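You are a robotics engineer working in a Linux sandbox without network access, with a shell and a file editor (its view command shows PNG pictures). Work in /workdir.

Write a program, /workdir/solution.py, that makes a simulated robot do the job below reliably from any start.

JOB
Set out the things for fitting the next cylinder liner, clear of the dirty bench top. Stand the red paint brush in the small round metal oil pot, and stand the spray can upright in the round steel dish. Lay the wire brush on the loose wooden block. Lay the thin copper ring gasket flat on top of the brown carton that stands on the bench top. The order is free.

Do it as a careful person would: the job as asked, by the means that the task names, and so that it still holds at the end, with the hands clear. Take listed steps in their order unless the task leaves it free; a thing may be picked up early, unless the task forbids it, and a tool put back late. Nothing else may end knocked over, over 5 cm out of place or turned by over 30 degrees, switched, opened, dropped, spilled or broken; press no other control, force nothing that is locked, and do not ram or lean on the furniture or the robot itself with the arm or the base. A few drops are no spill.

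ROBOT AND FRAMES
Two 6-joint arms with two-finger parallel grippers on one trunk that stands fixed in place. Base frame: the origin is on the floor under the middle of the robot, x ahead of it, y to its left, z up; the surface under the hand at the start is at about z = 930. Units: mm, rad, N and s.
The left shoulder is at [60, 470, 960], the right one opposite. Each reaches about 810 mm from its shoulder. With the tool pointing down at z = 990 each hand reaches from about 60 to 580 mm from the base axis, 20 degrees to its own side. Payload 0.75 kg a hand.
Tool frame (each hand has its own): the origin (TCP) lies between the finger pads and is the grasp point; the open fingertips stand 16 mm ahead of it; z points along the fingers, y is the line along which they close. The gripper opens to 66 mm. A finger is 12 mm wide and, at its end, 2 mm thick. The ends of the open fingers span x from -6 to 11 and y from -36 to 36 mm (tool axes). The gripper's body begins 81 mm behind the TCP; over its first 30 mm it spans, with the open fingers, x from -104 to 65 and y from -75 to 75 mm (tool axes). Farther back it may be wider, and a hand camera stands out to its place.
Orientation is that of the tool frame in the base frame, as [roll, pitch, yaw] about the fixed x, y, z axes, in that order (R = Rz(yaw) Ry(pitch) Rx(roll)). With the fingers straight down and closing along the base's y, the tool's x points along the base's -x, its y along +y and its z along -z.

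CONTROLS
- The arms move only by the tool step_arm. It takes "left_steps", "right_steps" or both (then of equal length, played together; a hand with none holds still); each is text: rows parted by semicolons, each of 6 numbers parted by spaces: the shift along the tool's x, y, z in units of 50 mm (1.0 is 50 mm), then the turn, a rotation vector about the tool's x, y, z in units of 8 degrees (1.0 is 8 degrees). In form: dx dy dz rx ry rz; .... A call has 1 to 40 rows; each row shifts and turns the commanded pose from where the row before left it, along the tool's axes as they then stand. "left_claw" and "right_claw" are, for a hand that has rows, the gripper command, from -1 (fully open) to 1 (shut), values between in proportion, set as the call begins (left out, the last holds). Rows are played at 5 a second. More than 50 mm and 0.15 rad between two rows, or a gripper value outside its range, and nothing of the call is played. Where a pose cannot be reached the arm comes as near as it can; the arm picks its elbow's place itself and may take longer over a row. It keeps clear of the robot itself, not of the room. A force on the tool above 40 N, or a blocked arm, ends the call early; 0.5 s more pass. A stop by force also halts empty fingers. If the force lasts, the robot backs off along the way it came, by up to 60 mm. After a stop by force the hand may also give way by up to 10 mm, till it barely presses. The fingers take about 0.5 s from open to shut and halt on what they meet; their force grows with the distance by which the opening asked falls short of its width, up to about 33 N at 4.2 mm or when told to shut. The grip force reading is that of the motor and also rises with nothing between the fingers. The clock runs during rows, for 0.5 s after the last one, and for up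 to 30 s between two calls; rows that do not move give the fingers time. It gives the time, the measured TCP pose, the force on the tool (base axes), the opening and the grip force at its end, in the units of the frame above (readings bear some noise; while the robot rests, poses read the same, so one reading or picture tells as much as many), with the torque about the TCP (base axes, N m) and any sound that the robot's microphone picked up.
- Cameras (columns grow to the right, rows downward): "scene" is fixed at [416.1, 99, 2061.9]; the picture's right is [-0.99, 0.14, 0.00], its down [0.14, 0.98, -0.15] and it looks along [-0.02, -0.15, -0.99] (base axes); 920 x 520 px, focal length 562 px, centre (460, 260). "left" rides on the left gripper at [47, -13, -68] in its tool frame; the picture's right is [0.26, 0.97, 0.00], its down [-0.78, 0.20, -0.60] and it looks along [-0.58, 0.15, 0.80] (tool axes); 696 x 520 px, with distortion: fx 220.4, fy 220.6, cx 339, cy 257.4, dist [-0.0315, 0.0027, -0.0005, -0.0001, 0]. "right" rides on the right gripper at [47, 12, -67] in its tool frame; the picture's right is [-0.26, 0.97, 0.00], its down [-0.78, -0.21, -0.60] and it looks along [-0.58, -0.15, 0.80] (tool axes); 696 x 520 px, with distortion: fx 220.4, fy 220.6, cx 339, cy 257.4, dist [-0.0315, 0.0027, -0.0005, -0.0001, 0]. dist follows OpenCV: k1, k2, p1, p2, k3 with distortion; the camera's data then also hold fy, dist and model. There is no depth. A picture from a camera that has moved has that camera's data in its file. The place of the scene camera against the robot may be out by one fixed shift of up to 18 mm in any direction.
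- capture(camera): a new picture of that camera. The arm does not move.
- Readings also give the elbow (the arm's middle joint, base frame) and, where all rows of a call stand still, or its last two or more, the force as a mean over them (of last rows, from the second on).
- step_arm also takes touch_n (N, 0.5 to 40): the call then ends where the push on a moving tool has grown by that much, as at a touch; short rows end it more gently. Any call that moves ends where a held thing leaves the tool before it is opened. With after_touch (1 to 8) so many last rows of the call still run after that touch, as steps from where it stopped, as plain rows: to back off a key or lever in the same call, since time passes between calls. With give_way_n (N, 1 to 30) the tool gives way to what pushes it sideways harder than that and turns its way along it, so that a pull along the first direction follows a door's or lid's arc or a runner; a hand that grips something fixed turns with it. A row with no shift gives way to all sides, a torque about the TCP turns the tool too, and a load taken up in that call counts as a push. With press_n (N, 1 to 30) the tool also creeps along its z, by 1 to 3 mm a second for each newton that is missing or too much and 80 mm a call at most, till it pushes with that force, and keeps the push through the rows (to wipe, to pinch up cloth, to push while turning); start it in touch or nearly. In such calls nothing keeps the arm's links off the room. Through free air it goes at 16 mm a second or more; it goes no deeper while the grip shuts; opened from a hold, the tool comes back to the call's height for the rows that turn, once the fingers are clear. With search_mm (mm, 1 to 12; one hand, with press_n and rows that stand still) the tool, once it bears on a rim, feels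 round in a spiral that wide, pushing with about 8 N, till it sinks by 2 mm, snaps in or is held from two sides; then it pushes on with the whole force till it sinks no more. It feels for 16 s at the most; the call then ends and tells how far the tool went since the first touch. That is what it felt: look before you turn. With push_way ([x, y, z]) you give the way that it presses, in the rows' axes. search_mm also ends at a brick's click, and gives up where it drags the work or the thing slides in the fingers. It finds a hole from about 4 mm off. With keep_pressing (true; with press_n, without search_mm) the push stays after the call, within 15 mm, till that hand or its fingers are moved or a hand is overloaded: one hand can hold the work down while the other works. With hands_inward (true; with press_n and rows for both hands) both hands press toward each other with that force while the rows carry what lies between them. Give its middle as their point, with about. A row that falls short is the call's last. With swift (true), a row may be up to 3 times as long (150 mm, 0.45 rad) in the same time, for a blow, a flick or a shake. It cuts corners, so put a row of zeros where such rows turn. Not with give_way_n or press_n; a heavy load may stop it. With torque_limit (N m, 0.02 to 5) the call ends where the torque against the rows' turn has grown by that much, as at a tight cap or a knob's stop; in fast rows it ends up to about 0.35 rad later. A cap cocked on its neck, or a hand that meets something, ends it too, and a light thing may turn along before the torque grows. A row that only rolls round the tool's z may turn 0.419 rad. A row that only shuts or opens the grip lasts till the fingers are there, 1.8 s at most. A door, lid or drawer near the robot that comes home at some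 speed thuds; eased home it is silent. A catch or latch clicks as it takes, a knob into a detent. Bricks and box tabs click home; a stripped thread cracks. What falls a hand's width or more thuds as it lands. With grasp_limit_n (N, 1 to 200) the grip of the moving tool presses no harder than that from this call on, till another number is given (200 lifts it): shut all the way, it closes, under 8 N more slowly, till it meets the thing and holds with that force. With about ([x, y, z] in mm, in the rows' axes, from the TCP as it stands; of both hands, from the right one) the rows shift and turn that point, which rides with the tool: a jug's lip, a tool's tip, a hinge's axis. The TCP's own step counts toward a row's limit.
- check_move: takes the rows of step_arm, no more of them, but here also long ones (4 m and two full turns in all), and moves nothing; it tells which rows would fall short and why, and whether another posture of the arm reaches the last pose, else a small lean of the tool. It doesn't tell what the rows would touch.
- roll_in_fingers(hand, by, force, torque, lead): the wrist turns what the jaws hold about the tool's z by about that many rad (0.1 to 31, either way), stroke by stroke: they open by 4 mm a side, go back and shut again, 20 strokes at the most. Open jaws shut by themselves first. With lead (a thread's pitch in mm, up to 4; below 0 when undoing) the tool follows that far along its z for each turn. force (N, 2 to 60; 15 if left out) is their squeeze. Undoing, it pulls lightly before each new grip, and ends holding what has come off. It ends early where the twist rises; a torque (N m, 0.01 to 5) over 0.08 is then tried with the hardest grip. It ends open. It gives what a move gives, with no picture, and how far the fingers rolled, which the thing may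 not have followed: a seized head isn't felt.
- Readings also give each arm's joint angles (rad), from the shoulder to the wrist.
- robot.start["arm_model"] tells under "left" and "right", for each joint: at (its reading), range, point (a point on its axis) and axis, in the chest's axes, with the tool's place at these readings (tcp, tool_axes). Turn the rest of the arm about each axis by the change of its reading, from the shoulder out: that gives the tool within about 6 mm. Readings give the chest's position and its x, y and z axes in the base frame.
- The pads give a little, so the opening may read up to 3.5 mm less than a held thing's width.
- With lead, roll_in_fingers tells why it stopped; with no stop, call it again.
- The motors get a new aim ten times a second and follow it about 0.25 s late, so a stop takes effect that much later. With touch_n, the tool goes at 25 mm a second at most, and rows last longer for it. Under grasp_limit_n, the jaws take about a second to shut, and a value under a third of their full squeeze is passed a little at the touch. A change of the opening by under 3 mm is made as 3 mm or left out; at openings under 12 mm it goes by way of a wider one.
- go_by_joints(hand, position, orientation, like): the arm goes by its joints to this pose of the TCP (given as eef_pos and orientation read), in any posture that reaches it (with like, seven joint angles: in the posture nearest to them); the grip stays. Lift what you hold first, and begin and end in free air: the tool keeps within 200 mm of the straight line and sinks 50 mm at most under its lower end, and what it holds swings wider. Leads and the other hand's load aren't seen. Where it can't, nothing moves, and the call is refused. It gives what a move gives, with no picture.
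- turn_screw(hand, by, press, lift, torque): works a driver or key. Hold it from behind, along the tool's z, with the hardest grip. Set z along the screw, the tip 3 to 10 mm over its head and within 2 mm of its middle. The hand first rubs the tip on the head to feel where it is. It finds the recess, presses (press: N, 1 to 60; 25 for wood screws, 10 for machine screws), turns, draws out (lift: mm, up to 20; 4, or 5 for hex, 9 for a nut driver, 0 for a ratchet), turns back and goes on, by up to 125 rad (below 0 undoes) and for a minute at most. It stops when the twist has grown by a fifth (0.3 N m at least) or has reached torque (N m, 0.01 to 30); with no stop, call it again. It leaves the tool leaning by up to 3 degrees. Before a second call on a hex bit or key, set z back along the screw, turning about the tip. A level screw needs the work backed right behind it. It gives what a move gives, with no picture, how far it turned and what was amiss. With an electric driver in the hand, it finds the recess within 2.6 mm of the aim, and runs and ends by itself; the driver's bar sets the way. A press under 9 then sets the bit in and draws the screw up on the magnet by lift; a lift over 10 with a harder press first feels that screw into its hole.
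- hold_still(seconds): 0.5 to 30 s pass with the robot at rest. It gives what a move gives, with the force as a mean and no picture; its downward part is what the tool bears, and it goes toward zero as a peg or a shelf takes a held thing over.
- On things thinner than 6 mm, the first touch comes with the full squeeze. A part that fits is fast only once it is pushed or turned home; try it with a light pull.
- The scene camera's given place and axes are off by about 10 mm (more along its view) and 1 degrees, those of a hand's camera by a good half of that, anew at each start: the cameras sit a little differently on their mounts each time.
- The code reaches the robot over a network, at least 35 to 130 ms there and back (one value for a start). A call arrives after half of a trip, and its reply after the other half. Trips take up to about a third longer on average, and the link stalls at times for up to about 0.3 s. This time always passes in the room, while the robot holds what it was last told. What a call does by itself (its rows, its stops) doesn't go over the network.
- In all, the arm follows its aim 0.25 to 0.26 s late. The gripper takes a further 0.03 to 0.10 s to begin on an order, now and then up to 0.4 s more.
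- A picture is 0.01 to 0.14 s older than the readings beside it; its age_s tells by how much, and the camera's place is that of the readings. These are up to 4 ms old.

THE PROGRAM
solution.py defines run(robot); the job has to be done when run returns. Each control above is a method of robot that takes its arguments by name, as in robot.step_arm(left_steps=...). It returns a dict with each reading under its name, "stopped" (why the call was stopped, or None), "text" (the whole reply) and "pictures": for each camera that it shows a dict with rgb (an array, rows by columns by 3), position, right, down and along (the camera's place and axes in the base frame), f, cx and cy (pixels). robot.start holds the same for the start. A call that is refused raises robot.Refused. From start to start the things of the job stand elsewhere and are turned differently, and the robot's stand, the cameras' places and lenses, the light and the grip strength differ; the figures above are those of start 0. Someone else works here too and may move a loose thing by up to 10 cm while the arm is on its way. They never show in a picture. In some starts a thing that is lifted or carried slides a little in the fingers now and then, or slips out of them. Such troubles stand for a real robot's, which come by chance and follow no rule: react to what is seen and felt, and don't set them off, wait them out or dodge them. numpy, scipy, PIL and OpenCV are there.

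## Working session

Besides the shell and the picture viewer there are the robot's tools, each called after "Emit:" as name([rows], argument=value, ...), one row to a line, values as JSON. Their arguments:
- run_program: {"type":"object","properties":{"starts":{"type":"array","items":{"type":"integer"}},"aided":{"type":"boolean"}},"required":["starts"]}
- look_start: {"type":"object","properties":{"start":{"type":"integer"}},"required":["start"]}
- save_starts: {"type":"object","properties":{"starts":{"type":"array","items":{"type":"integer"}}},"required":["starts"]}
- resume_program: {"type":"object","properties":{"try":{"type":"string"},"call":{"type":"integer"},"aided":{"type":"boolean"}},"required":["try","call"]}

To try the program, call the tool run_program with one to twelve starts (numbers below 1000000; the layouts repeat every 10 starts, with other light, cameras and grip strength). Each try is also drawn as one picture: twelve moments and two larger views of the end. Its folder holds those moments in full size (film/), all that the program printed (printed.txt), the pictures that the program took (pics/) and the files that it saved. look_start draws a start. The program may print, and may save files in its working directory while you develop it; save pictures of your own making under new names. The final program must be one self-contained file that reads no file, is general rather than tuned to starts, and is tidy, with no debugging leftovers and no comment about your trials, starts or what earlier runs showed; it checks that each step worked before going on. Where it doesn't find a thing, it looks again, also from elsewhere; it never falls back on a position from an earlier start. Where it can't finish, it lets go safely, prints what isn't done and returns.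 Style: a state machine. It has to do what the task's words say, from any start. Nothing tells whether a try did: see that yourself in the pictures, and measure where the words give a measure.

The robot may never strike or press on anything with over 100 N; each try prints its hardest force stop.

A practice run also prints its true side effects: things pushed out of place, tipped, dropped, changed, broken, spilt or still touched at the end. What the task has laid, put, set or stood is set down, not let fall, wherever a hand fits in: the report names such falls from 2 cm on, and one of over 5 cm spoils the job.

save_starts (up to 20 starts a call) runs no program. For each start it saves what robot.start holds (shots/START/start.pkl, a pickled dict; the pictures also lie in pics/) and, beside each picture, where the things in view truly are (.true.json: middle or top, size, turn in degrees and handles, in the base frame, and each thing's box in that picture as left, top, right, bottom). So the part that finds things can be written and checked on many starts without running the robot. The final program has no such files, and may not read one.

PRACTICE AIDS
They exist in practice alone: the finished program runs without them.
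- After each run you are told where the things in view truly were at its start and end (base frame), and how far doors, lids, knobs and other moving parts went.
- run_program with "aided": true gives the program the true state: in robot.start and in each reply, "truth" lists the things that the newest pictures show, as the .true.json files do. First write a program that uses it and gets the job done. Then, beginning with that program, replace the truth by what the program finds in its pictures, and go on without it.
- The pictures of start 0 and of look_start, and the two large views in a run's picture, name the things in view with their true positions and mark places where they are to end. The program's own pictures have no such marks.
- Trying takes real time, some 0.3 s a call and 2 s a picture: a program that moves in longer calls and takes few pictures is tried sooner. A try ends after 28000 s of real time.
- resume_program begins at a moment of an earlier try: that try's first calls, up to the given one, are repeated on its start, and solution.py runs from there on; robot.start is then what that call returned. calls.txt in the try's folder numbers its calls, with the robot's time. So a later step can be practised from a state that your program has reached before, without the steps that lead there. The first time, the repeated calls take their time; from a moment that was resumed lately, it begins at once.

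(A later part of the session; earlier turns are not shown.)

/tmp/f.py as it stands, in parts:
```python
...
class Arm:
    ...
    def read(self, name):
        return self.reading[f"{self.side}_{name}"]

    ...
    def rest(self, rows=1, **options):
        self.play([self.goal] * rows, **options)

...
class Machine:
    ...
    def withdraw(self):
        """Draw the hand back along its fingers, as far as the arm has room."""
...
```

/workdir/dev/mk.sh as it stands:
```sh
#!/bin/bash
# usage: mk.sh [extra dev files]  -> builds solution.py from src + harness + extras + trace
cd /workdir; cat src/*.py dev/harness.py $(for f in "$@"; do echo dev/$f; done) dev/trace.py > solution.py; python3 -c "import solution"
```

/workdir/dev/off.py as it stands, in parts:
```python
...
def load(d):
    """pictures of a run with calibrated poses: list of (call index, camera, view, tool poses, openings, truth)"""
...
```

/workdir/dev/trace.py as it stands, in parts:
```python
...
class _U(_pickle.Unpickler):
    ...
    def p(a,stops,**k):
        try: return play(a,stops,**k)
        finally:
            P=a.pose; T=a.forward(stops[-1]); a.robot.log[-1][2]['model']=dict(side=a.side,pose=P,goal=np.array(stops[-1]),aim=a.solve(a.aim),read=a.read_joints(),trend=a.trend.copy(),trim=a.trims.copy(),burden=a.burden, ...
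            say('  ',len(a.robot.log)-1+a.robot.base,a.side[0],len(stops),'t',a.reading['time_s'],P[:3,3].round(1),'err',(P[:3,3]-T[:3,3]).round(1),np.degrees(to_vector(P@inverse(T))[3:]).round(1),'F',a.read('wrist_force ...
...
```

Emit:
run_program(starts=[140,141,142,143,144,145,146,147,148,149], aided=true)

```text
start 140: the program ran to its end; ended at 565 s after 250 calls; force stops 0; side effects: none; picture: runs/036_start140/film.png
truly, at the start (base frame, mm): paint brush middle [347.0, -174.0, 937.0], turned 8.0 degrees; oil pot middle [565.0, -173.0, 960.0], turned 83.0 degrees; spray can middle [415.0, -399.0, 1029.0], turned 47.0 degrees; steel parts dish middle [559.0, -346.0, 951.0], turned -3.0 degrees; wire brush middle [490.0, 290.0, 950.0], turned 0.0 degrees; wooden block middle [545.0, 171.0, 950.0], turned 161.0 degrees; copper gasket middle [380.0, 0.0, 931.0], turned -90.0 degrees; liner seals box middle [590.0, 0.0, 965.0], turned -90.0 degrees; spray button middle [416.0, -399.0, 1138.0], slid to -0.0 (shut 0.0, open 4.0); spanner drawer middle [422.0, -335.0, 800.0], slid to 0.0 (shut 0.0, open 340.0); head nut middle [550.0, -470.0, 940.0], turned -90.0 degrees
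truly, at the end (base frame, mm): paint brush middle [516.0, -170.0, 1022.0], turned -20.0 degrees; oil pot middle [545.0, -179.0, 960.0], turned 77.0 degrees; spray can middle [558.0, -344.0, 1043.0], turned 68.0 degrees; steel parts dish middle [559.0, -346.0, 951.0], turned -3.0 degrees; wire brush middle [530.0, 175.0, 990.0], turned -18.0 degrees; wooden block middle [545.0, 171.0, 950.0], turned 161.0 degrees; copper gasket middle [585.0, -3.0, 1001.0], turned -97.0 degrees; liner seals box middle [590.0, 0.0, 965.0], turned -90.0 degrees; rubber mallet middle [350.0, -750.0, 959.0], turned -90.0 degrees; vice jaw middle [255.0, -990.0, 1000.0], slid to 0.0 (shut 0.0, open 80.0); vice screw bar middle [180.0, -990.0, 976.0], turned to 0.0 degrees (shut 0.0, open 200.0)
truly, parts that move: spray button slides from 0 (shut) to 4 (open) mm: -0 at the start, -0 to -0 on the way, -0 at the end; spanner drawer slides from 0 (shut) to 340 (open) mm: 0 at the start, 0 to 0 on the way, 0 at the end; vice jaw slides from 0 (shut) to 80 (open) mm: 0 at the start, 0 to 0 on the way, 0 at the end; vice screw bar turns from 0 (shut) to 200 (open) degrees: 0 at the start, 0 to 0 on the way, 0 at the end; gauge plunger slides from 0 (shut) to 10 (open) mm: 2 at the start, 2 to 2 on the way, 2 at the end; reel drum turns from 0 (shut) to 360 (open) degrees: -0 at the start, -0 to -0 on the way, -0 at the end

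start 141: the program ran to its end; ended at 506 s after 224 calls; force stops 0; side effects: none; picture: runs/036_start141/film.png
truly, at the start (base frame, mm): paint brush middle [429.0, -106.0, 937.0], turned 161.0 degrees; oil pot middle [619.0, -125.0, 960.0], turned 107.0 degrees; spray can middle [371.0, -293.0, 1029.0], turned -1.0 degrees; steel parts dish middle [617.0, -276.0, 951.0], turned -6.0 degrees; wire brush middle [593.0, 390.0, 950.0], turned 110.0 degrees; wooden block middle [600.0, 170.0, 950.0], turned 0.0 degrees; copper gasket middle [430.0, 50.0, 931.0], turned -90.0 degrees; liner seals box middle [640.0, 50.0, 965.0], turned -90.0 degrees; spray button middle [372.0, -294.0, 1138.0], slid to -0.0 (shut 0.0, open 4.0)
truly, at the end (base frame, mm): paint brush middle [570.0, -146.0, 992.0], turned 17.0 degrees; oil pot middle [603.0, -135.0, 960.0], turned 111.0 degrees; spray can middle [617.0, -275.0, 1043.0], turned 25.0 degrees; steel parts dish middle [617.0, -276.0, 951.0], turned -6.0 degrees; wire brush middle [616.0, 176.0, 990.0], turned 179.0 degrees; wooden block middle [600.0, 170.0, 950.0], turned 0.0 degrees; copper gasket middle [636.0, 52.0, 1001.0], turned -93.0 degrees; liner seals box middle [641.0, 49.0, 965.0], turned -90.0 degrees; vice screw bar middle [230.0, -940.0, 976.0], turned to 0.0 degrees (shut 0.0, open 200.0); vice jaw middle [304.0, -940.0, 1000.0], slid to 0.0 (shut 0.0, open 80.0); rubber mallet middle [400.0, -700.0, 959.0], turned -90.0 degrees
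truly, parts that move: spray button slides from 0 (shut) to 4 (open) mm: -0 at the start, -0 to -0 on the way, -0 at the end; vice jaw slides from 0 (shut) to 80 (open) mm: 0 at the start, 0 to 0 on the way, 0 at the end; vice screw bar turns from 0 (shut) to 200 (open) degrees: 0 at the start, 0 to 0 on the way, 0 at the end; spanner drawer slides from 0 (shut) to 340 (open) mm: 0 at the start, 0 to 0 on the way, 0 at the end; reel drum turns from 0 (shut) to 360 (open) degrees: -0 at the start, -0 to -0 on the way, -0 at the end; gauge plunger slides from 0 (shut) to 10 (open) mm: 2 at the start, 2 to 2 on the way, 2 at the end

start 142: the program ran to its end; ended at 500 s after 207 calls; force stops 0; side effects: none; picture: runs/036_start142/film.png
truly, at the start (base frame, mm): paint brush middle [325.0, -168.0, 937.0], turned 104.0 degrees; oil pot middle [572.0, -28.0, 960.0], turned 106.0 degrees; spray can middle [259.0, -303.0, 1029.0], turned -1.0 degrees; steel parts dish middle [505.0, -191.0, 951.0], turned -81.0 degrees; wire brush middle [453.0, 528.0, 950.0], turned -6.0 degrees; wooden block middle [539.0, 297.0, 950.0], turned 177.0 degrees; copper gasket middle [330.0, 150.0, 931.0], turned -90.0 degrees; liner seals box middle [540.0, 150.0, 965.0], turned -90.0 degrees; spray button middle [260.0, -304.0, 1138.0], slid to -0.0 (shut 0.0, open 4.0); rubber mallet middle [300.0, -600.0, 959.0], turned -90.0 degrees; head nut middle [506.0, -464.0, 940.0], turned -39.0 degrees; head nut middle [500.0, -416.0, 940.0], turned -56.0 degrees; head nut middle [506.0, -368.0, 940.0], turned -73.0 degrees; exhaust valve middle [575.0, -420.0, 1024.0], turned -90.0 degrees; head nut middle [500.0, -320.0, 940.0], turned -90.0 degrees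; inlet valve middle [575.0, -330.0, 1024.0], turned -90.0 degrees
truly, at the end (base frame, mm): paint brush middle [607.0, -19.0, 993.0], turned -165.0 degrees; oil pot middle [573.0, -28.0, 960.0], turned 106.0 degrees; spray can middle [503.0, -194.0, 1043.0], turned 6.0 degrees; steel parts dish middle [505.0, -191.0, 951.0], turned -81.0 degrees; wire brush middle [525.0, 298.0, 990.0], turned -3.0 degrees; wooden block middle [539.0, 297.0, 950.0], turned 177.0 degrees; copper gasket middle [535.0, 150.0, 1001.0], turned -91.0 degrees; liner seals box middle [540.0, 150.0, 965.0], turned -90.0 degrees; vice jaw middle [205.0, -840.0, 1000.0], slid to 0.0 (shut 0.0, open 80.0); vice screw bar middle [130.0, -840.0, 976.0], turned to 0.0 degrees (shut 0.0, open 200.0); rubber mallet middle [300.0, -600.0, 959.0], turned -90.0 degrees
truly, parts that move: spray button slides from 0 (shut) to 4 (open) mm: -0 at the start, -0 to -0 on the way, -0 at the end; vice jaw slides from 0 (shut) to 80 (open) mm: 0 at the start, 0 to 0 on the way, 0 at the end; vice screw bar turns from 0 (shut) to 200 (open) degrees: 0 at the start, 0 to 0 on the way, 0 at the end; gauge plunger slides from 0 (shut) to 10 (open) mm: 2 at the start, 2 to 2 on the way, 2 at the end; spanner drawer slides from 0 (shut) to 340 (open) mm: 0 at the start, 0 to 0 on the way, 0 at the end; reel drum turns from 0 (shut) to 360 (open) degrees: -0 at the start, -0 to -0 on the way, -0 at the end

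start 143: the program ran to its end; ended at 588 s after 275 calls; force stops 0; side effects: none; picture: runs/036_start143/film.png
truly, at the start (base frame, mm): paint brush middle [290.0, -91.0, 937.0], turned 107.0 degrees; oil pot middle [476.0, -23.0, 960.0], turned -61.0 degrees; spray can middle [351.0, -263.0, 1029.0], turned 143.0 degrees; steel parts dish middle [564.0, -197.0, 951.0], turned 2.0 degrees; wire brush middle [446.0, 498.0, 950.0], turned -34.0 degrees; wooden block middle [508.0, 351.0, 950.0], turned -7.0 degrees; copper gasket middle [309.0, 154.0, 931.0], turned 10.0 degrees; liner seals box middle [540.0, 150.0, 965.0], turned -90.0 degrees; spray button middle [351.0, -262.0, 1138.0], slid to -0.0 (shut 0.0, open 4.0); rubber mallet middle [300.0, -600.0, 959.0], turned -90.0 degrees; head nut middle [506.0, -464.0, 940.0], turned -39.0 degrees; head nut middle [500.0, -416.0, 940.0], turned -56.0 degrees; head nut middle [506.0, -368.0, 940.0], turned -73.0 degrees; exhaust valve middle [575.0, -420.0, 1024.0], turned -90.0 degrees; head nut middle [500.0, -320.0, 940.0], turned -90.0 degrees; inlet valve middle [575.0, -330.0, 1024.0], turned -90.0 degrees
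truly, at the end (base frame, mm): paint brush middle [427.0, -46.0, 992.0], turned 18.0 degrees; oil pot middle [459.0, -36.0, 960.0], turned -60.0 degrees; spray can middle [561.0, -201.0, 1044.0], turned 177.0 degrees; steel parts dish middle [564.0, -197.0, 951.0], turned 2.0 degrees; wire brush middle [490.0, 351.0, 990.0], turned -7.0 degrees; wooden block middle [508.0, 351.0, 950.0], turned -7.0 degrees; copper gasket middle [538.0, 151.0, 1001.0], turned 6.0 degrees; liner seals box middle [540.0, 150.0, 965.0], turned -90.0 degrees; vice jaw middle [205.0, -840.0, 1000.0], slid to 0.0 (shut 0.0, open 80.0); vice screw bar middle [130.0, -840.0, 976.0], turned to 0.0 degrees (shut 0.0, open 200.0); rubber mallet middle [300.0, -600.0, 959.0], turned -90.0 degrees
truly, parts that move: spray button slides from 0 (shut) to 4 (open) mm: -0 at the start, -0 to -0 on the way, -0 at the end; vice jaw slides from 0 (shut) to 80 (open) mm: 0 at the start, 0 to 0 on the way, 0 at the end; vice screw bar turns from 0 (shut) to 200 (open) degrees: 0 at the start, 0 to 0 on the way, 0 at the end; gauge plunger slides from 0 (shut) to 10 (open) mm: 2 at the start, 2 to 2 on the way, 2 at the end; spanner drawer slides from 0 (shut) to 340 (open) mm: 0 at the start, 0 to 0 on the way, 0 at the end; reel drum turns from 0 (shut) to 360 (open) degrees: -0 at the start, -0 to -0 on the way, -0 at the end

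start 144: the program ran to its end; ended at 434 s after 192 calls; force stops 0; side effects: none; picture: runs/036_start144/film.png
truly, at the start (base frame, mm): paint brush middle [340.0, -78.0, 937.0], turned -112.0 degrees; oil pot middle [536.0, -24.0, 960.0], turned -42.0 degrees; spray can middle [353.0, -342.0, 1029.0], turned -146.0 degrees; steel parts dish middle [501.0, -193.0, 951.0], turned -95.0 degrees; wire brush middle [488.0, 468.0, 950.0], turned -119.0 degrees; wooden block middle [500.0, 270.0, 950.0], turned 0.0 degrees; copper gasket middle [330.0, 150.0, 931.0], turned -90.0 degrees; liner seals box middle [540.0, 150.0, 965.0], turned -90.0 degrees; spray button middle [352.0, -342.0, 1138.0], slid to -0.0 (shut 0.0, open 4.0); head nut middle [506.0, -464.0, 940.0], turned -39.0 degrees; head nut middle [500.0, -416.0, 940.0], turned -56.0 degrees; rubber mallet middle [300.0, -600.0, 959.0], turned -90.0 degrees; head nut middle [506.0, -368.0, 940.0], turned -73.0 degrees; exhaust valve middle [575.0, -420.0, 1024.0], turned -90.0 degrees; head nut middle [500.0, -320.0, 940.0], turned -90.0 degrees; inlet valve middle [575.0, -330.0, 1024.0], turned -90.0 degrees
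truly, at the end (base frame, mm): paint brush middle [508.0, -3.0, 992.0], turned -36.0 degrees; oil pot middle [536.0, -23.0, 960.0], turned -41.0 degrees; spray can middle [498.0, -190.0, 1043.0], turned -118.0 degrees; steel parts dish middle [501.0, -193.0, 951.0], turned -95.0 degrees; wire brush middle [509.0, 281.0, 990.0], turned 178.0 degrees; wooden block middle [500.0, 270.0, 950.0], turned 0.0 degrees; copper gasket middle [537.0, 150.0, 1001.0], turned -87.0 degrees; liner seals box middle [541.0, 150.0, 965.0], turned -90.0 degrees; vice jaw middle [205.0, -840.0, 1000.0], slid to 0.0 (shut 0.0, open 80.0); vice screw bar middle [130.0, -840.0, 976.0], turned to 0.0 degrees (shut 0.0, open 200.0); rubber mallet middle [300.0, -600.0, 959.0], turned -90.0 degrees
truly, parts that move: spray button slides from 0 (shut) to 4 (open) mm: -0 at the start, -0 to -0 on the way, -0 at the end; vice jaw slides from 0 (shut) to 80 (open) mm: 0 at the start, 0 to 0 on the way, 0 at the end; vice screw bar turns from 0 (shut) to 200 (open) degrees: 0 at the start, 0 to 0 on the way, 0 at the end; gauge plunger slides from 0 (shut) to 10 (open) mm: 2 at the start, 2 to 2 on the way, 2 at the end; spanner drawer slides from 0 (shut) to 340 (open) mm: 0 at the start, 0 to 0 on the way, 0 at the end; reel drum turns from 0 (shut) to 360 (open) degrees: -0 at the start, -0 to -0 on the way, -0 at the end

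start 145: the program ran to its end; ended at 548 s after 253 calls; force stops 0; side effects: none; picture: runs/036_start145/film.png
truly, at the start (base frame, mm): paint brush middle [387.0, -183.0, 937.0], turned -9.0 degrees; oil pot middle [609.0, -184.0, 960.0], turned -156.0 degrees; spray can middle [364.0, -288.0, 1029.0], turned -91.0 degrees; steel parts dish middle [568.0, -340.0, 951.0], turned -169.0 degrees; wire brush middle [543.0, 352.0, 950.0], turned -55.0 degrees; wooden block middle [573.0, 165.0, 950.0], turned -180.0 degrees; copper gasket middle [380.0, 0.0, 931.0], turned -90.0 degrees; liner seals box middle [590.0, 0.0, 965.0], turned -90.0 degrees; spray button middle [363.0, -289.0, 1138.0], slid to -0.0 (shut 0.0, open 4.0)
truly, at the end (base frame, mm): paint brush middle [535.0, -204.0, 1022.0], turned 2.0 degrees; oil pot middle [565.0, -204.0, 960.0], turned -149.0 degrees; spray can middle [569.0, -340.0, 1043.0], turned -100.0 degrees; steel parts dish middle [568.0, -340.0, 951.0], turned -169.0 degrees; wire brush middle [546.0, 172.0, 990.0], turned -2.0 degrees; wooden block middle [573.0, 165.0, 950.0], turned -180.0 degrees; copper gasket middle [584.0, -1.0, 1001.0], turned -88.0 degrees; liner seals box middle [590.0, 0.0, 965.0], turned -90.0 degrees; rubber mallet middle [350.0, -750.0, 959.0], turned -90.0 degrees; vice jaw middle [255.0, -990.0, 1000.0], slid to 0.0 (shut 0.0, open 80.0); vice screw bar middle [180.0, -990.0, 976.0], turned to 0.0 degrees (shut 0.0, open 200.0)
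truly, parts that move: spray button slides from 0 (shut) to 4 (open) mm: -0 at the start, -0 to -0 on the way, -0 at the end; lamp switch turns from -12 (shut) to 12 (open) degrees: 12 at the start, 12 to 12 on the way, 12 at the end; vice jaw slides from 0 (shut) to 80 (open) mm: 0 at the start, 0 to 0 on the way, 0 at the end; vice screw bar turns from 0 (shut) to 200 (open) degrees: 0 at the start, 0 to 0 on the way, 0 at the end; gauge plunger slides from 0 (shut) to 10 (open) mm: 2 at the start, 2 to 2 on the way, 2 at the end; spanner drawer slides from 0 (shut) to 340 (open) mm: 0 at the start, 0 to 0 on the way, 0 at the end; reel drum turns from 0 (shut) to 360 (open) degrees: -0 at the start, -0 to -0 on the way, -0 at the end
Setback in CARRY: stopped in row 10 (right hand): the held thing left the tool; the commanded pose is now the measured one

start 146: the program ran to its end; ended at 547 s after 247 calls; force stops 0; side effects: none; picture: runs/036_start146/film.png
truly, at the start (base frame, mm): paint brush middle [398.0, -163.0, 937.0], turned 32.0 degrees; oil pot middle [578.0, -113.0, 960.0], turned 108.0 degrees; spray can middle [439.0, -387.0, 1029.0], turned 178.0 degrees; steel parts dish middle [652.0, -297.0, 951.0], turned 165.0 degrees; wire brush middle [579.0, 416.0, 950.0], turned -77.0 degrees; wooden block middle [584.0, 203.0, 950.0], turned 178.0 degrees; copper gasket middle [399.0, 12.0, 931.0], turned 0.0 degrees; liner seals box middle [640.0, 50.0, 965.0], turned -90.0 degrees; spray button middle [438.0, -387.0, 1138.0], slid to -0.0 (shut 0.0, open 4.0)
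truly, at the end (base frame, mm): paint brush middle [586.0, -107.0, 993.0], turned -117.0 degrees; oil pot middle [571.0, -137.0, 960.0], turned 111.0 degrees; spray can middle [650.0, -291.0, 1043.0], turned -139.0 degrees; steel parts dish middle [652.0, -297.0, 951.0], turned 165.0 degrees; wire brush middle [595.0, 203.0, 990.0], turned 177.0 degrees; wooden block middle [584.0, 203.0, 950.0], turned 178.0 degrees; copper gasket middle [638.0, 50.0, 1001.0], turned -1.0 degrees; liner seals box middle [640.0, 50.0, 965.0], turned -90.0 degrees; vice screw bar middle [230.0, -940.0, 976.0], turned to 0.0 degrees (shut 0.0, open 200.0); vice jaw middle [304.0, -940.0, 1000.0], slid to 0.0 (shut 0.0, open 80.0); rubber mallet middle [400.0, -700.0, 959.0], turned -90.0 degrees
truly, parts that move: spray button slides from 0 (shut) to 4 (open) mm: -0 at the start, -0 to -0 on the way, -0 at the end; vice jaw slides from 0 (shut) to 80 (open) mm: 0 at the start, 0 to 0 on the way, 0 at the end; vice screw bar turns from 0 (shut) to 200 (open) degrees: 0 at the start, 0 to 0 on the way, 0 at the end; spanner drawer slides from 0 (shut) to 340 (open) mm: 0 at the start, 0 to 0 on the way, 0 at the end; reel drum turns from 0 (shut) to 360 (open) degrees: -0 at the start, -0 to -0 on the way, -0 at the end; gauge plunger slides from 0 (shut) to 10 (open) mm: 2 at the start, 2 to 2 on the way, 2 at the end
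Setback in CARRY: stopped in row 9 (right hand): the held thing left the tool; the commanded pose is now the measured one

start 147: the program ran to its end; ended at 490 s after 214 calls; force stops 0; side effects: none; picture: runs/036_start147/film.png
truly, at the start (base frame, mm): paint brush middle [330.0, -282.0, 937.0], turned -99.0 degrees; oil pot middle [690.0, -158.0, 960.0], turned -8.0 degrees; spray can middle [409.0, -451.0, 1029.0], turned -5.0 degrees; steel parts dish middle [591.0, -353.0, 951.0], turned -97.0 degrees; wire brush middle [499.0, 268.0, 950.0], turned 14.0 degrees; wooden block middle [550.0, 120.0, 950.0], turned 0.0 degrees; copper gasket middle [380.0, 0.0, 931.0], turned -90.0 degrees; liner seals box middle [590.0, 0.0, 965.0], turned -90.0 degrees; spray button middle [410.0, -452.0, 1138.0], slid to -0.0 (shut 0.0, open 4.0); spanner drawer middle [421.0, -335.0, 800.0], slid to 0.0 (shut 0.0, open 340.0); head nut middle [550.0, -470.0, 940.0], turned -90.0 degrees
truly, at the end (base frame, mm): paint brush middle [658.0, -170.0, 992.0], turned 19.0 degrees; oil pot middle [690.0, -159.0, 960.0], turned -9.0 degrees; spray can middle [590.0, -347.0, 1043.0], turned 24.0 degrees; steel parts dish middle [591.0, -353.0, 951.0], turned -97.0 degrees; wire brush middle [535.0, 118.0, 990.0], turned 0.0 degrees; wooden block middle [550.0, 120.0, 950.0], turned 0.0 degrees; copper gasket middle [584.0, -6.0, 1001.0], turned -57.0 degrees; liner seals box middle [591.0, -3.0, 965.0], turned -90.0 degrees; rubber mallet middle [350.0, -750.0, 959.0], turned -90.0 degrees; vice jaw middle [254.0, -990.0, 1000.0], slid to 0.0 (shut 0.0, open 80.0); vice screw bar middle [180.0, -990.0, 976.0], turned to 0.0 degrees (shut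 0.0, open 200.0)
truly, parts that move: spray button slides from 0 (shut) to 4 (open) mm: -0 at the start, -0 to -0 on the way, -0 at the end; spanner drawer slides from 0 (shut) to 340 (open) mm: 0 at the start, 0 to 0 on the way, 0 at the end; vice jaw slides from 0 (shut) to 80 (open) mm: 0 at the start, 0 to 0 on the way, 0 at the end; vice screw bar turns from 0 (shut) to 200 (open) degrees: 0 at the start, 0 to 0 on the way, 0 at the end; gauge plunger slides from 0 (shut) to 10 (open) mm: 2 at the start, 2 to 2 on the way, 2 at the end; lamp switch turns from -12 (shut) to 12 (open) degrees: 12 at the start, 12 to 12 on the way, 12 at the end

start 148: the program ran to its end; ended at 621 s after 281 calls; force stops 0; side effects: none; picture: runs/036_start148/film.png
truly, at the start (base frame, mm): paint brush middle [406.0, -269.0, 937.0], turned -87.0 degrees; oil pot middle [578.0, -180.0, 960.0], turned 32.0 degrees; spray can middle [346.0, -494.0, 1029.0], turned -119.0 degrees; steel parts dish middle [587.0, -349.0, 951.0], turned -17.0 degrees; wire brush middle [518.0, 402.0, 950.0], turned -67.0 degrees; wooden block middle [561.0, 172.0, 950.0], turned 179.0 degrees; copper gasket middle [380.0, 0.0, 931.0], turned -90.0 degrees; liner seals box middle [590.0, 0.0, 965.0], turned -90.0 degrees; spray button middle [345.0, -494.0, 1138.0], slid to -0.0 (shut 0.0, open 4.0); spanner drawer middle [422.0, -335.0, 800.0], slid to 0.0 (shut 0.0, open 340.0); head nut middle [550.0, -470.0, 940.0], turned -90.0 degrees
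truly, at the end (base frame, mm): paint brush middle [517.0, -192.0, 992.0], turned 6.0 degrees; oil pot middle [551.0, -189.0, 960.0], turned 38.0 degrees; spray can middle [585.0, -346.0, 1043.0], turned -75.0 degrees; steel parts dish middle [587.0, -349.0, 951.0], turned -17.0 degrees; wire brush middle [548.0, 171.0, 990.0], turned -1.0 degrees; wooden block middle [561.0, 172.0, 950.0], turned 179.0 degrees; copper gasket middle [585.0, -2.0, 1001.0], turned -91.0 degrees; liner seals box middle [590.0, 0.0, 965.0], turned -90.0 degrees; rubber mallet middle [350.0, -750.0, 959.0], turned -90.0 degrees; vice jaw middle [255.0, -990.0, 1000.0], slid to 0.0 (shut 0.0, open 80.0); vice screw bar middle [180.0, -990.0, 976.0], turned to 0.0 degrees (shut 0.0, open 200.0)
truly, parts that move: spray button slides from 0 (shut) to 4 (open) mm: -0 at the start, -0 to -0 on the way, -0 at the end; spanner drawer slides from 0 (shut) to 340 (open) mm: 0 at the start, 0 to 0 on the way, 0 at the end; lamp switch turns from -12 (shut) to 12 (open) degrees: 12 at the start, 12 to 12 on the way, 12 at the end; vice jaw slides from 0 (shut) to 80 (open) mm: 0 at the start, 0 to 0 on the way, 0 at the end; vice screw bar turns from 0 (shut) to 200 (open) degrees: 0 at the start, 0 to 0 on the way, 0 at the end; gauge plunger slides from 0 (shut) to 10 (open) mm: 2 at the start, 2 to 2 on the way, 2 at the end; reel drum turns from 0 (shut) to 360 (open) degrees: -0 at the start, -0 to -0 on the way, -0 at the end
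Setback in CARRY: stopped in row 6 (right hand): the held thing left the tool; the commanded pose is now the measured one

start 149: the program ran to its end; ended at 486 s after 227 calls; force stops 0; side effects: none; picture: runs/036_start149/film.png
truly, at the start (base frame, mm): paint brush middle [305.0, -107.0, 937.0], turned -31.0 degrees; oil pot middle [473.0, -21.0, 960.0], turned 150.0 degrees; spray can middle [403.0, -355.0, 1029.0], turned -138.0 degrees; steel parts dish middle [502.0, -174.0, 951.0], turned 5.0 degrees; wire brush middle [461.0, 443.0, 950.0], turned -24.0 degrees; wooden block middle [542.0, 294.0, 950.0], turned -5.0 degrees; copper gasket middle [330.0, 150.0, 931.0], turned -90.0 degrees; liner seals box middle [540.0, 150.0, 965.0], turned -90.0 degrees; spray button middle [402.0, -355.0, 1138.0], slid to -0.0 (shut 0.0, open 4.0); rubber mallet middle [300.0, -600.0, 959.0], turned -90.0 degrees; head nut middle [506.0, -464.0, 940.0], turned -39.0 degrees; head nut middle [500.0, -416.0, 940.0], turned -56.0 degrees; head nut middle [506.0, -368.0, 940.0], turned -73.0 degrees; exhaust valve middle [575.0, -420.0, 1024.0], turned -90.0 degrees; head nut middle [500.0, -320.0, 940.0], turned -90.0 degrees; inlet valve middle [575.0, -330.0, 1024.0], turned -90.0 degrees
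truly, at the end (base frame, mm): paint brush middle [426.0, -51.0, 1022.0], turned 36.0 degrees; oil pot middle [451.0, -35.0, 960.0], turned 157.0 degrees; spray can middle [496.0, -175.0, 1044.0], turned -105.0 degrees; steel parts dish middle [502.0, -174.0, 951.0], turned 5.0 degrees; wire brush middle [529.0, 295.0, 990.0], turned -6.0 degrees; wooden block middle [542.0, 294.0, 950.0], turned -5.0 degrees; copper gasket middle [536.0, 149.0, 1001.0], turned -91.0 degrees; liner seals box middle [540.0, 150.0, 965.0], turned -90.0 degrees; vice jaw middle [205.0, -840.0, 1000.0], slid to 0.0 (shut 0.0, open 80.0); vice screw bar middle [130.0, -840.0, 976.0], turned to 0.0 degrees (shut 0.0, open 200.0); rubber mallet middle [300.0, -600.0, 959.0], turned -90.0 degrees
truly, parts that move: spray button slides from 0 (shut) to 4 (open) mm: -0 at the start, -0 to -0 on the way, -0 at the end; vice jaw slides from 0 (shut) to 80 (open) mm: 0 at the start, 0 to 0 on the way, 0 at the end; vice screw bar turns from 0 (shut) to 200 (open) degrees: 0 at the start, 0 to 0 on the way, 0 at the end; gauge plunger slides from 0 (shut) to 10 (open) mm: 2 at the start, 2 to 2 on the way, 2 at the end; spanner drawer slides from 0 (shut) to 340 (open) mm: 0 at the start, 0 to 0 on the way, 0 at the end; reel drum turns from 0 (shut) to 360 (open) degrees: -0 at the start, -0 to -0 on the way, -0 at the end
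```

```bash
cd /workdir && cat > dev/t2.py <<'EOF'
import pickle,glob,sys
import numpy as np
for pat in sys.argv[1:]:
  for d in sorted(glob.glob('/workdir/runs/'+pat+'*')):
    L=pickle.load(open(d+'/log.pkl','rb')); last=None; print('###',d.split('/')[-1],[l for l in open(d+'/notes.txt') if l.startswith('forced')]); p0=None; pot=None
    for i,(n,k,r) in enumerate(L):
        m=r.get('mark'); T={t['name']:t for t in r.get('truth',[]) or []}
        if 'oil pot' in T: pot=T['oil pot']; p0=pot['centre'] if p0 is None else p0
        t=T.get('paint brush')
        if t and m and t['tilt']>30 and t['foot_top_z'][0]<960 and n=='step_arm':
            e=(t['tilt'],t['yaw'],t['foot_top_z'][0],[round(a-b) for a,b in zip(t['centre'][:2],pot['centre'][:2])],'pot',[round(a-b) for a,b in zip(pot['centre'][:2],p0[:2])],pot['tilt'])
            if e!=last: print('  ',i,m[0][:5],m[1][:5],*e)
            last=e
EOF
python3 dev/t2.py 036 | tr -d ',' | sed 's/\.0//g'
```

```text
### 036_start140 ['forced 0\n']
   189 set_d Stand 71 -152 940 [27 14] pot [0 0] 0
   192 set_d Stand 71 -151 933 [35 19] pot [2 0] 0
   193 relea Stand 40 -145 930 [28 20] pot [2 0] 0
   204 grasp Raise 40 -145 931 [28 20] pot [2 0] 0
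   207 carry Raise 66 -155 938 [3 10] pot [-1 -1] 0
   208 carry Raise 91 12 945 [-23 0] pot [-1 -1] 0
   213 set_d Raise 91 15 943 [-26 -2] pot [-1 -1] 0
   216 set_d Raise 92 6 934 [-30 1] pot [-8 -3] 0
   217 relea Raise 39 177 933 [35 -3] pot [-8 -3] 0
   218 relea Raise 40 176 931 [34 -3] pot [-8 -3] 0
   233 grasp Raise 40 177 931 [34 -2] pot [-8 -3] 0
   236 carry Raise 91 -62 940 [-23 4] pot [-10 -3] 0
   241 set_d Raise 91 -53 940 [-25 4] pot [-10 -3] 0
   242 set_d Raise 91 -20 944 [-26 4] pot [-10 -3] 0
   245 set_d Raise 92 -29 934 [-27 9] pot [-20 -6] 0
   246 relea Raise 93 -20 934 [-29 9] pot [-20 -6] 0
### 036_start141 ['forced 1\n']
   186 set_d Stand 75 -176 947 [-7 -1] pot [-3 -2] 0
   187 set_d Stand 76 -176 945 [-7 1] pot [-3 -2] 0
   190 set_d Stand 76 -176 933 [4 1] pot [-3 -2] 0
   191 relea Stand 40 -176 930 [34 3] pot [-3 -3] 0
   206 grasp Raise 40 -177 930 [34 2] pot [-2 -3] 0
   209 carry Raise 77 -173 941 [2 5] pot [-16 -10] 0
   210 carry Raise 92 35 949 [-10 5] pot [-16 -10] 0
   215 set_d Raise 92 30 948 [-10 5] pot [-16 -10] 0
   216 set_d Raise 93 21 948 [-8 3] pot [-16 -10] 0
   219 set_d Raise 93 20 934 [-22 1] pot [-16 -10] 0
   220 relea Raise 140 10 931 [-33 -6] pot [-16 -10] 0
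   221 relea Raise 141 10 931 [-34 -6] pot [-16 -10] 0
   222 surve Raise 141 17 931 [-33 -11] pot [-16 -10] 0
### 036_start142 ['forced 0\n']
   197 set_d Stand 71 -162 940 [29 8] pot [0 0] 0
   198 set_d Stand 71 -163 945 [29 7] pot [0 0] 0
   199 set_d Stand 71 -161 944 [28 9] pot [0 0] 0
   202 set_d Stand 71 -163 932 [37 10] pot [2 0] 0
   203 relea Stand 40 -165 930 [34 9] pot [1 0] 0
### 036_start143 ['forced 1\n']
   173 set_d Stand 73 -155 944 [-5 3] pot [-6 -7] 0
   176 set_d Stand 74 -155 933 [7 5] pot [-6 -7] 0
   177 relea Stand 40 -176 930 [34 3] pot [-5 -7] 0
   190 grasp Raise 40 -177 931 [35 3] pot [-5 -7] 0
   193 carry Raise 106 4 948 [-5 12] pot [-13 -11] 0
   198 carry Raise 106 3 947 [-5 12] pot [-13 -11] 0
   203 carry Raise 99 4 947 [-25 1] pot [-13 -11] 0
   211 set_d Raise 99 6 933 [-34 0] pot [-15 -10] 0
   212 relea Raise 141 -3 931 [-35 1] pot [-14 -10] 0
   214 surve Raise 141 9 931 [-35 -5] pot [-14 -10] 0
   229 grasp Raise 141 10 934 [-35 -3] pot [-13 -9] 0
   232 carry Raise 104 11 934 [-32 -12] pot [-14 -10] 0
   237 set_d Raise 105 11 942 [-22 -9] pot [-14 -10] 0
   238 set_d Raise 106 13 945 [-23 -3] pot [-14 -10] 0
   239 set_d Raise 106 14 947 [-21 -4] pot [-14 -10] 0
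   240 set_d Raise 105 13 945 [-21 -7] pot [-14 -10] 0
   243 set_d Raise 106 11 933 [-30 -9] pot [-14 -10] 0
   244 relea Raise 140 19 931 [-32 -11] pot [-14 -10] 0
   257 grasp Raise 140 19 931 [-32 -12] pot [-13 -9] 0
   260 carry Raise 95 13 944 [-27 -10] pot [-13 -9] 0
   261 carry Raise 94 10 943 [-26 -10] pot [-13 -9] 0
   266 set_d Raise 95 20 947 [-29 -3] pot [-13 -9] 0
   267 set_d Raise 94 12 946 [-27 -9] pot [-13 -9] 0
   268 set_d Raise 95 15 945 [-27 -6] pot [-13 -9] 0
   271 set_d Raise 96 13 935 [-32 -8] pot [-17 -13] 0
   272 relea Raise 142 17 933 [-34 -10] pot [-17 -13] 0
   273 relea Raise 140 18 931 [-32 -10] pot [-17 -13] 0
### 036_start144 ['forced 0\n']
   183 set_d Stand 110 -23 948 [-24 19] pot [0 0] 0
   184 set_d Stand 110 -23 944 [-25 19] pot [0 0] 0
   187 set_d Stand 111 -22 932 [-33 22] pot [-1 1] 0
   188 relea Stand 141 -36 931 [-28 20] pot [0 1] 0
### 036_start145 ['forced 1\n']
   179 set_d Stand 73 -175 944 [-4 4] pot [-8 -4] 0
   182 set_d Stand 74 -176 933 [7 4] pot [-8 -4] 0
   183 relea Stand 40 -178 930 [34 1] pot [-7 -4] 0
   196 grasp Raise 40 -178 931 [34 1] pot [-7 -4] 0
   199 carry Raise 82 180 941 [-3 7] pot [-20 -11] 0
   200 carry Raise 91 1 944 [-12 6] pot [-20 -11] 0
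   205 carry Raise 91 -8 943 [-12 6] pot [-20 -11] 0
   208 set_d Raise 91 8 946 [-22 -2] pot [-20 -11] 0
   209 set_d Raise 91 4 945 [-25 -1] pot [-20 -11] 0
   212 set_d Raise 92 10 934 [-30 -1] pot [-25 -11] 0
   213 relea Raise 69 -179 932 [4 0] pot [-25 -11] 0
   214 relea Raise 40 -178 930 [33 1] pot [-24 -12] 0
   224 grasp Raise 40 -179 931 [35 0] pot [-25 -12] 0
   227 carry Raise 87 165 947 [-3 6] pot [-37 -20] 0
   228 carry Raise 92 17 945 [-7 8] pot [-37 -20] 0
   233 carry Raise 92 13 943 [-7 8] pot [-37 -20] 0
   238 carry Raise 92 17 948 [-27 -1] pot [-37 -20] 0
   243 set_d Raise 93 22 949 [-27 1] pot [-37 -20] 0
   244 set_d Raise 92 29 947 [-26 3] pot [-37 -20] 0
   245 set_d Raise 92 20 946 [-28 1] pot [-37 -20] 0
   248 set_d Raise 93 3 934 [-30 0] pot [-44 -20] 0
   249 relea Raise 93 2 934 [-30 0] pot [-44 -20] 0
### 036_start146 ['forced 1\n']
   240 set_d Stand 67 -117 951 [1 8] pot [-7 -25] 0
   243 set_d Stand 67 -118 934 [7 19] pot [-7 -25] 0
   244 relea Stand 40 -117 930 [15 30] pot [-7 -24] 0
### 036_start147 ['forced 0\n']
   203 set_d Stand 109 14 941 [-27 -9] pot [0 0] 0
   204 set_d Stand 110 15 948 [-27 -9] pot [0 0] 0
   205 set_d Stand 109 14 942 [-27 -9] pot [0 0] 0
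   206 set_d Stand 109 14 942 [-27 -8] pot [0 0] 0
   209 set_d Stand 110 14 933 [-38 -10] pot [0 0] 0
   210 relea Stand 141 21 931 [-31 -13] pot [0 0] 0
   211 relea Stand 141 19 931 [-32 -11] pot [0 -1] 0
### 036_start148 ['forced 1\n']
   198 set_d Stand 72 -159 947 [-3 3] pot [-9 -9] 0
   201 set_d Stand 72 -159 933 [10 7] pot [-9 -9] 0
   202 relea Stand 40 -166 930 [33 9] pot [-9 -8] 0
   217 grasp Raise 40 -166 931 [33 10] pot [-9 -8] 0
   220 carry Raise 90 62 948 [-13 16] pot [-9 -8] 0
   221 carry Raise 92 8 949 [-15 15] pot [-9 -8] 0
   226 carry Raise 92 6 948 [-15 15] pot [-9 -8] 0
   229 set_d Raise 92 7 948 [-24 7] pot [-9 -8] 0
   230 set_d Raise 92 16 947 [-24 7] pot [-9 -8] 0
   233 set_d Raise 92 7 934 [-30 5] pot [-14 -3] 0
   234 relea Raise 40 170 930 [34 -5] pot [-14 -4] 0
   261 grasp Raise 40 171 931 [34 -5] pot [-13 -4] 0
   264 carry Raise 102 1 948 [-4 3] pot [-26 -10] 0
   265 carry Raise 103 -1 948 [-4 3] pot [-26 -10] 0
   270 carry Raise 103 -1 947 [-5 3] pot [-26 -10] 0
   273 set_d Raise 97 5 945 [-23 0] pot [-26 -10] 0
   276 set_d Raise 98 7 933 [-33 -2] pot [-27 -9] 0
   277 relea Raise 141 6 931 [-34 -3] pot [-27 -9] 0
### 036_start149 ['forced 0\n']
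   177 set_d Stand 71 -149 938 [25 14] pot [0 0] 0
   178 set_d Stand 71 -149 946 [25 15] pot [0 0] 0
   179 set_d Stand 72 -149 946 [25 15] pot [0 0] 0
   180 set_d Stand 71 -148 942 [24 16] pot [0 0] 0
   183 set_d Stand 70 -149 932 [34 21] pot [1 0] 0
   184 relea Stand 40 -152 930 [29 17] pot [1 0] 0
   200 grasp Raise 40 -152 934 [29 17] pot [0 -1] 0
   203 carry Raise 76 -148 943 [-1 4] pot [-11 -12] 0
   204 carry Raise 92 20 947 [-14 -1] pot [-11 -12] 0
   209 carry Raise 92 18 946 [-14 -1] pot [-11 -12] 0
   214 carry Raise 92 28 946 [-24 -13] pot [-11 -12] 0
   219 set_d Raise 92 27 947 [-25 -13] pot [-12 -13] 0
   222 set_d Raise 92 34 935 [-25 -16] pot [-22 -14] 0
   223 relea Raise 93 36 934 [-25 -16] pot [-22 -14] 0
```

```bash
cd /workdir && cat > dev/rel.py <<'EOF'

def experiment(m):
    arm = m.arm
    def show(tag):
        t = m.robot.known['paint brush']; p = m.robot.known['oil pot']
        print(tag, 'tilt', t['tilt'], t['yaw'], t['foot_top_z'], [round(a - b) for a, b in zip(t['centre'][:2], p['centre'][:2])], 'w', arm.opening, arm.read('grasp_force'))
    show('start')
    for limit in _json.load(open('/workdir/dev/resume.json')).get('limits', []):
        arm.rest(3, grasp_limit_n=limit); show(limit)
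    arm.rest(3, opening=m.errand.parting); show('open')
    m.withdraw(); show('back')
EOF
dev/mk.sh rel.py; echo '{"run":"036_start148","call":233,"limits":[]}' > dev/resume.json
```

```text
(no output)
```

Emit:
resume_program(try="036_start148", call=233, aided=true)

```text
start 148: the program ran to its end; ended at 520 s after 2 calls; force stops 0; side effects: none; picture: runs/037_start148/film.png
truly, at the start (base frame, mm): paint brush middle [406.0, -269.0, 937.0], turned -87.0 degrees; oil pot middle [578.0, -180.0, 960.0], turned 32.0 degrees; spray can middle [346.0, -494.0, 1029.0], turned -119.0 degrees; steel parts dish middle [587.0, -349.0, 951.0], turned -17.0 degrees; wire brush middle [518.0, 402.0, 950.0], turned -67.0 degrees; wooden block middle [561.0, 172.0, 950.0], turned 179.0 degrees; copper gasket middle [380.0, 0.0, 931.0], turned -90.0 degrees; liner seals box middle [590.0, 0.0, 965.0], turned -90.0 degrees; spray button middle [345.0, -494.0, 1138.0], slid to -0.0 (shut 0.0, open 4.0); spanner drawer middle [422.0, -335.0, 800.0], slid to 0.0 (shut 0.0, open 340.0); head nut middle [550.0, -470.0, 940.0], turned -90.0 degrees
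truly, at the end (base frame, mm): paint brush middle [598.0, -188.0, 993.0], turned 171.0 degrees; oil pot middle [564.0, -184.0, 960.0], turned 36.0 degrees; spray can middle [585.0, -346.0, 1043.0], turned -75.0 degrees; steel parts dish middle [587.0, -349.0, 951.0], turned -17.0 degrees; wire brush middle [548.0, 171.0, 990.0], turned -1.0 degrees; wooden block middle [561.0, 172.0, 950.0], turned 179.0 degrees; copper gasket middle [585.0, -2.0, 1001.0], turned -91.0 degrees; liner seals box middle [590.0, 0.0, 965.0], turned -90.0 degrees; spray button middle [585.0, -347.0, 1152.0], slid to -0.0 (shut 0.0, open 4.0); head nut middle [550.0, -470.0, 940.0], turned -90.0 degrees; inlet valve middle [625.0, -480.0, 1024.0], turned -90.0 degrees; head nut middle [556.0, -518.0, 940.0], turned -73.0 degrees; cylinder liner middle [880.0, -225.0, 1096.0], turned -75.0 degrees; head nut middle [550.0, -566.0, 940.0], turned -56.0 degrees; lamp switch middle [256.0, 722.0, 801.0], turned to 12.0 degrees (shut -12.0, open 12.0); cylinder liner middle [880.0, 0.0, 1096.0], turned -100.0 degrees
truly, parts that move: spray button slides from 0 (shut) to 4 (open) mm: -0 at the start, -0 to -0 on the way, -0 at the end; spanner drawer slides from 0 (shut) to 340 (open) mm: 0 at the start, 0 to 0 on the way, 0 at the end; lamp switch turns from -12 (shut) to 12 (open) degrees: 12 at the start, 12 to 12 on the way, 12 at the end; vice jaw slides from 0 (shut) to 80 (open) mm: 0 at the start, 0 to 0 on the way, 0 at the end; gauge plunger slides from 0 (shut) to 10 (open) mm: 2 at the start, 2 to 2 on the way, 2 at the end; reel drum turns from 0 (shut) to 360 (open) degrees: -0 at the start, -0 to -0 on the way, -0 at the end
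start tilt 92 7.0 [934.0, 1111.0] [-30, 5] w 18.0 33.1
open tilt 40 171.0 [930.0, 1055.0] [34, -4] w 39.9 0.0
back tilt 40 171.0 [930.0, 1055.0] [34, -4] w 39.9 0.1
```

```bash
cd /workdir && echo '{"run":"036_start148","call":233,"limits":[6,1]}' > dev/resume.json
```

```text
(no output)
```

Emit:
resume_program(try="036_start148", call=233, aided=true)

```text
start 148: the program ran to its end; ended at 523 s after 4 calls; force stops 0; side effects: none; picture: runs/038_start148/film.png
truly, at the start (base frame, mm): paint brush middle [406.0, -269.0, 937.0], turned -87.0 degrees; oil pot middle [578.0, -180.0, 960.0], turned 32.0 degrees; spray can middle [346.0, -494.0, 1029.0], turned -119.0 degrees; steel parts dish middle [587.0, -349.0, 951.0], turned -17.0 degrees; wire brush middle [518.0, 402.0, 950.0], turned -67.0 degrees; wooden block middle [561.0, 172.0, 950.0], turned 179.0 degrees; copper gasket middle [380.0, 0.0, 931.0], turned -90.0 degrees; liner seals box middle [590.0, 0.0, 965.0], turned -90.0 degrees; spray button middle [345.0, -494.0, 1138.0], slid to -0.0 (shut 0.0, open 4.0); spanner drawer middle [422.0, -335.0, 800.0], slid to 0.0 (shut 0.0, open 340.0); head nut middle [550.0, -470.0, 940.0], turned -90.0 degrees
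truly, at the end (base frame, mm): paint brush middle [533.0, -177.0, 1022.0], turned -9.0 degrees; oil pot middle [564.0, -183.0, 960.0], turned 36.0 degrees; spray can middle [585.0, -346.0, 1043.0], turned -75.0 degrees; steel parts dish middle [587.0, -349.0, 951.0], turned -17.0 degrees; wire brush middle [548.0, 171.0, 990.0], turned -1.0 degrees; wooden block middle [561.0, 172.0, 950.0], turned 179.0 degrees; copper gasket middle [585.0, -2.0, 1001.0], turned -91.0 degrees; liner seals box middle [590.0, 0.0, 965.0], turned -90.0 degrees; spray button middle [585.0, -347.0, 1152.0], slid to -0.0 (shut 0.0, open 4.0); head nut middle [550.0, -470.0, 940.0], turned -90.0 degrees; inlet valve middle [625.0, -480.0, 1024.0], turned -90.0 degrees; head nut middle [556.0, -518.0, 940.0], turned -73.0 degrees; cylinder liner middle [880.0, -225.0, 1096.0], turned -75.0 degrees; head nut middle [550.0, -566.0, 940.0], turned -56.0 degrees; lamp switch middle [256.0, 722.0, 801.0], turned to 12.0 degrees (shut -12.0, open 12.0); cylinder liner middle [880.0, 0.0, 1096.0], turned -100.0 degrees
truly, parts that move: spray button slides from 0 (shut) to 4 (open) mm: -0 at the start, -0 to -0 on the way, -0 at the end; spanner drawer slides from 0 (shut) to 340 (open) mm: 0 at the start, 0 to 0 on the way, 0 at the end; lamp switch turns from -12 (shut) to 12 (open) degrees: 12 at the start, 12 to 12 on the way, 12 at the end
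start tilt 92 7.0 [934.0, 1111.0] [-30, 5] w 18.0 33.1
6 tilt 92 5.0 [934.0, 1111.0] [-30, 5] w 18.0 6.4
1 tilt 93 0.0 [934.0, 1111.0] [-30, 5] w 18.3 3.6
open tilt 93 -9.0 [934.0, 1110.0] [-31, 6] w 40.2 0.0
back tilt 93 -9.0 [934.0, 1110.0] [-31, 6] w 40.2 0.1
```

```bash
cd /workdir && echo '{"run":"032_start103","call":187,"limits":[6,1]}' > dev/resume.json
```

```text
(no output)
```

Emit:
resume_program(try="032_start103", call=187, aided=true)

```text
start 103: the program ran to its end; ended at 414 s after 4 calls; force stops 0; side effects: none; picture: runs/039_start103/film.png
truly, at the start (base frame, mm): paint brush middle [290.0, -91.0, 937.0], turned 107.0 degrees; oil pot middle [476.0, -23.0, 960.0], turned -61.0 degrees; spray can middle [351.0, -263.0, 1029.0], turned 143.0 degrees; steel parts dish middle [564.0, -197.0, 951.0], turned 2.0 degrees; wire brush middle [446.0, 498.0, 950.0], turned -34.0 degrees; wooden block middle [508.0, 351.0, 950.0], turned -7.0 degrees; copper gasket middle [309.0, 154.0, 931.0], turned 10.0 degrees; liner seals box middle [540.0, 150.0, 965.0], turned -90.0 degrees; spray button middle [351.0, -262.0, 1138.0], slid to -0.0 (shut 0.0, open 4.0); rubber mallet middle [300.0, -600.0, 959.0], turned -90.0 degrees; head nut middle [506.0, -464.0, 940.0], turned -39.0 degrees; head nut middle [500.0, -416.0, 940.0], turned -56.0 degrees; head nut middle [506.0, -368.0, 940.0], turned -73.0 degrees; exhaust valve middle [575.0, -420.0, 1024.0], turned -90.0 degrees; head nut middle [500.0, -320.0, 940.0], turned -90.0 degrees; inlet valve middle [575.0, -330.0, 1024.0], turned -90.0 degrees
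truly, at the end (base frame, mm): paint brush middle [508.0, -4.0, 1022.0], turned -149.0 degrees; oil pot middle [482.0, -19.0, 960.0], turned -62.0 degrees; spray can middle [562.0, -193.0, 1043.0], turned -180.0 degrees; steel parts dish middle [564.0, -197.0, 951.0], turned 2.0 degrees; wire brush middle [494.0, 352.0, 990.0], turned -7.0 degrees; wooden block middle [508.0, 351.0, 950.0], turned -7.0 degrees; copper gasket middle [538.0, 150.0, 1001.0], turned 12.0 degrees; liner seals box middle [540.0, 150.0, 965.0], turned -90.0 degrees; spray button middle [561.0, -193.0, 1152.0], slid to -0.0 (shut 0.0, open 4.0); head nut middle [500.0, -320.0, 940.0], turned -90.0 degrees; spanner drawer middle [372.0, -185.0, 800.0], slid to 0.0 (shut 0.0, open 340.0); inlet valve middle [575.0, -330.0, 1024.0], turned -90.0 degrees; head nut middle [506.0, -368.0, 940.0], turned -73.0 degrees; cylinder liner middle [830.0, -75.0, 1096.0], turned -75.0 degrees; head nut middle [500.0, -416.0, 940.0], turned -56.0 degrees; exhaust valve middle [575.0, -420.0, 1024.0], turned -90.0 degrees
truly, parts that move: spray button slides from 0 (shut) to 4 (open) mm: -0 at the start, -0 to -0 on the way, -0 at the end; vice jaw slides from 0 (shut) to 80 (open) mm: 0 at the start, 0 to 0 on the way, 0 at the end; vice screw bar turns from 0 (shut) to 200 (open) degrees: 0 at the start, 0 to 0 on the way, 0 at the end; spanner drawer slides from 0 (shut) to 340 (open) mm: 0 at the start, 0 to 0 on the way, 0 at the end; reel drum turns from 0 (shut) to 360 (open) degrees: -0 at the start, -0 to -0 on the way, -0 at the end
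start tilt 88 -125.0 [934.0, 1111.0] [25, 16] w 17.8 33.4
6 tilt 88 -128.0 [934.0, 1111.0] [25, 15] w 18.5 9.3
1 tilt 88 -132.0 [934.0, 1111.0] [25, 15] w 18.7 3.2
open tilt 88 -149.0 [934.0, 1110.0] [26, 15] w 39.6 0.1
back tilt 88 -149.0 [934.0, 1110.0] [26, 15] w 39.6 0.1
```

```bash
cd /workdir && echo '{"run":"036_start140","call":216,"limits":[6,1]}' > dev/resume.json
```

```text
(no output)
```

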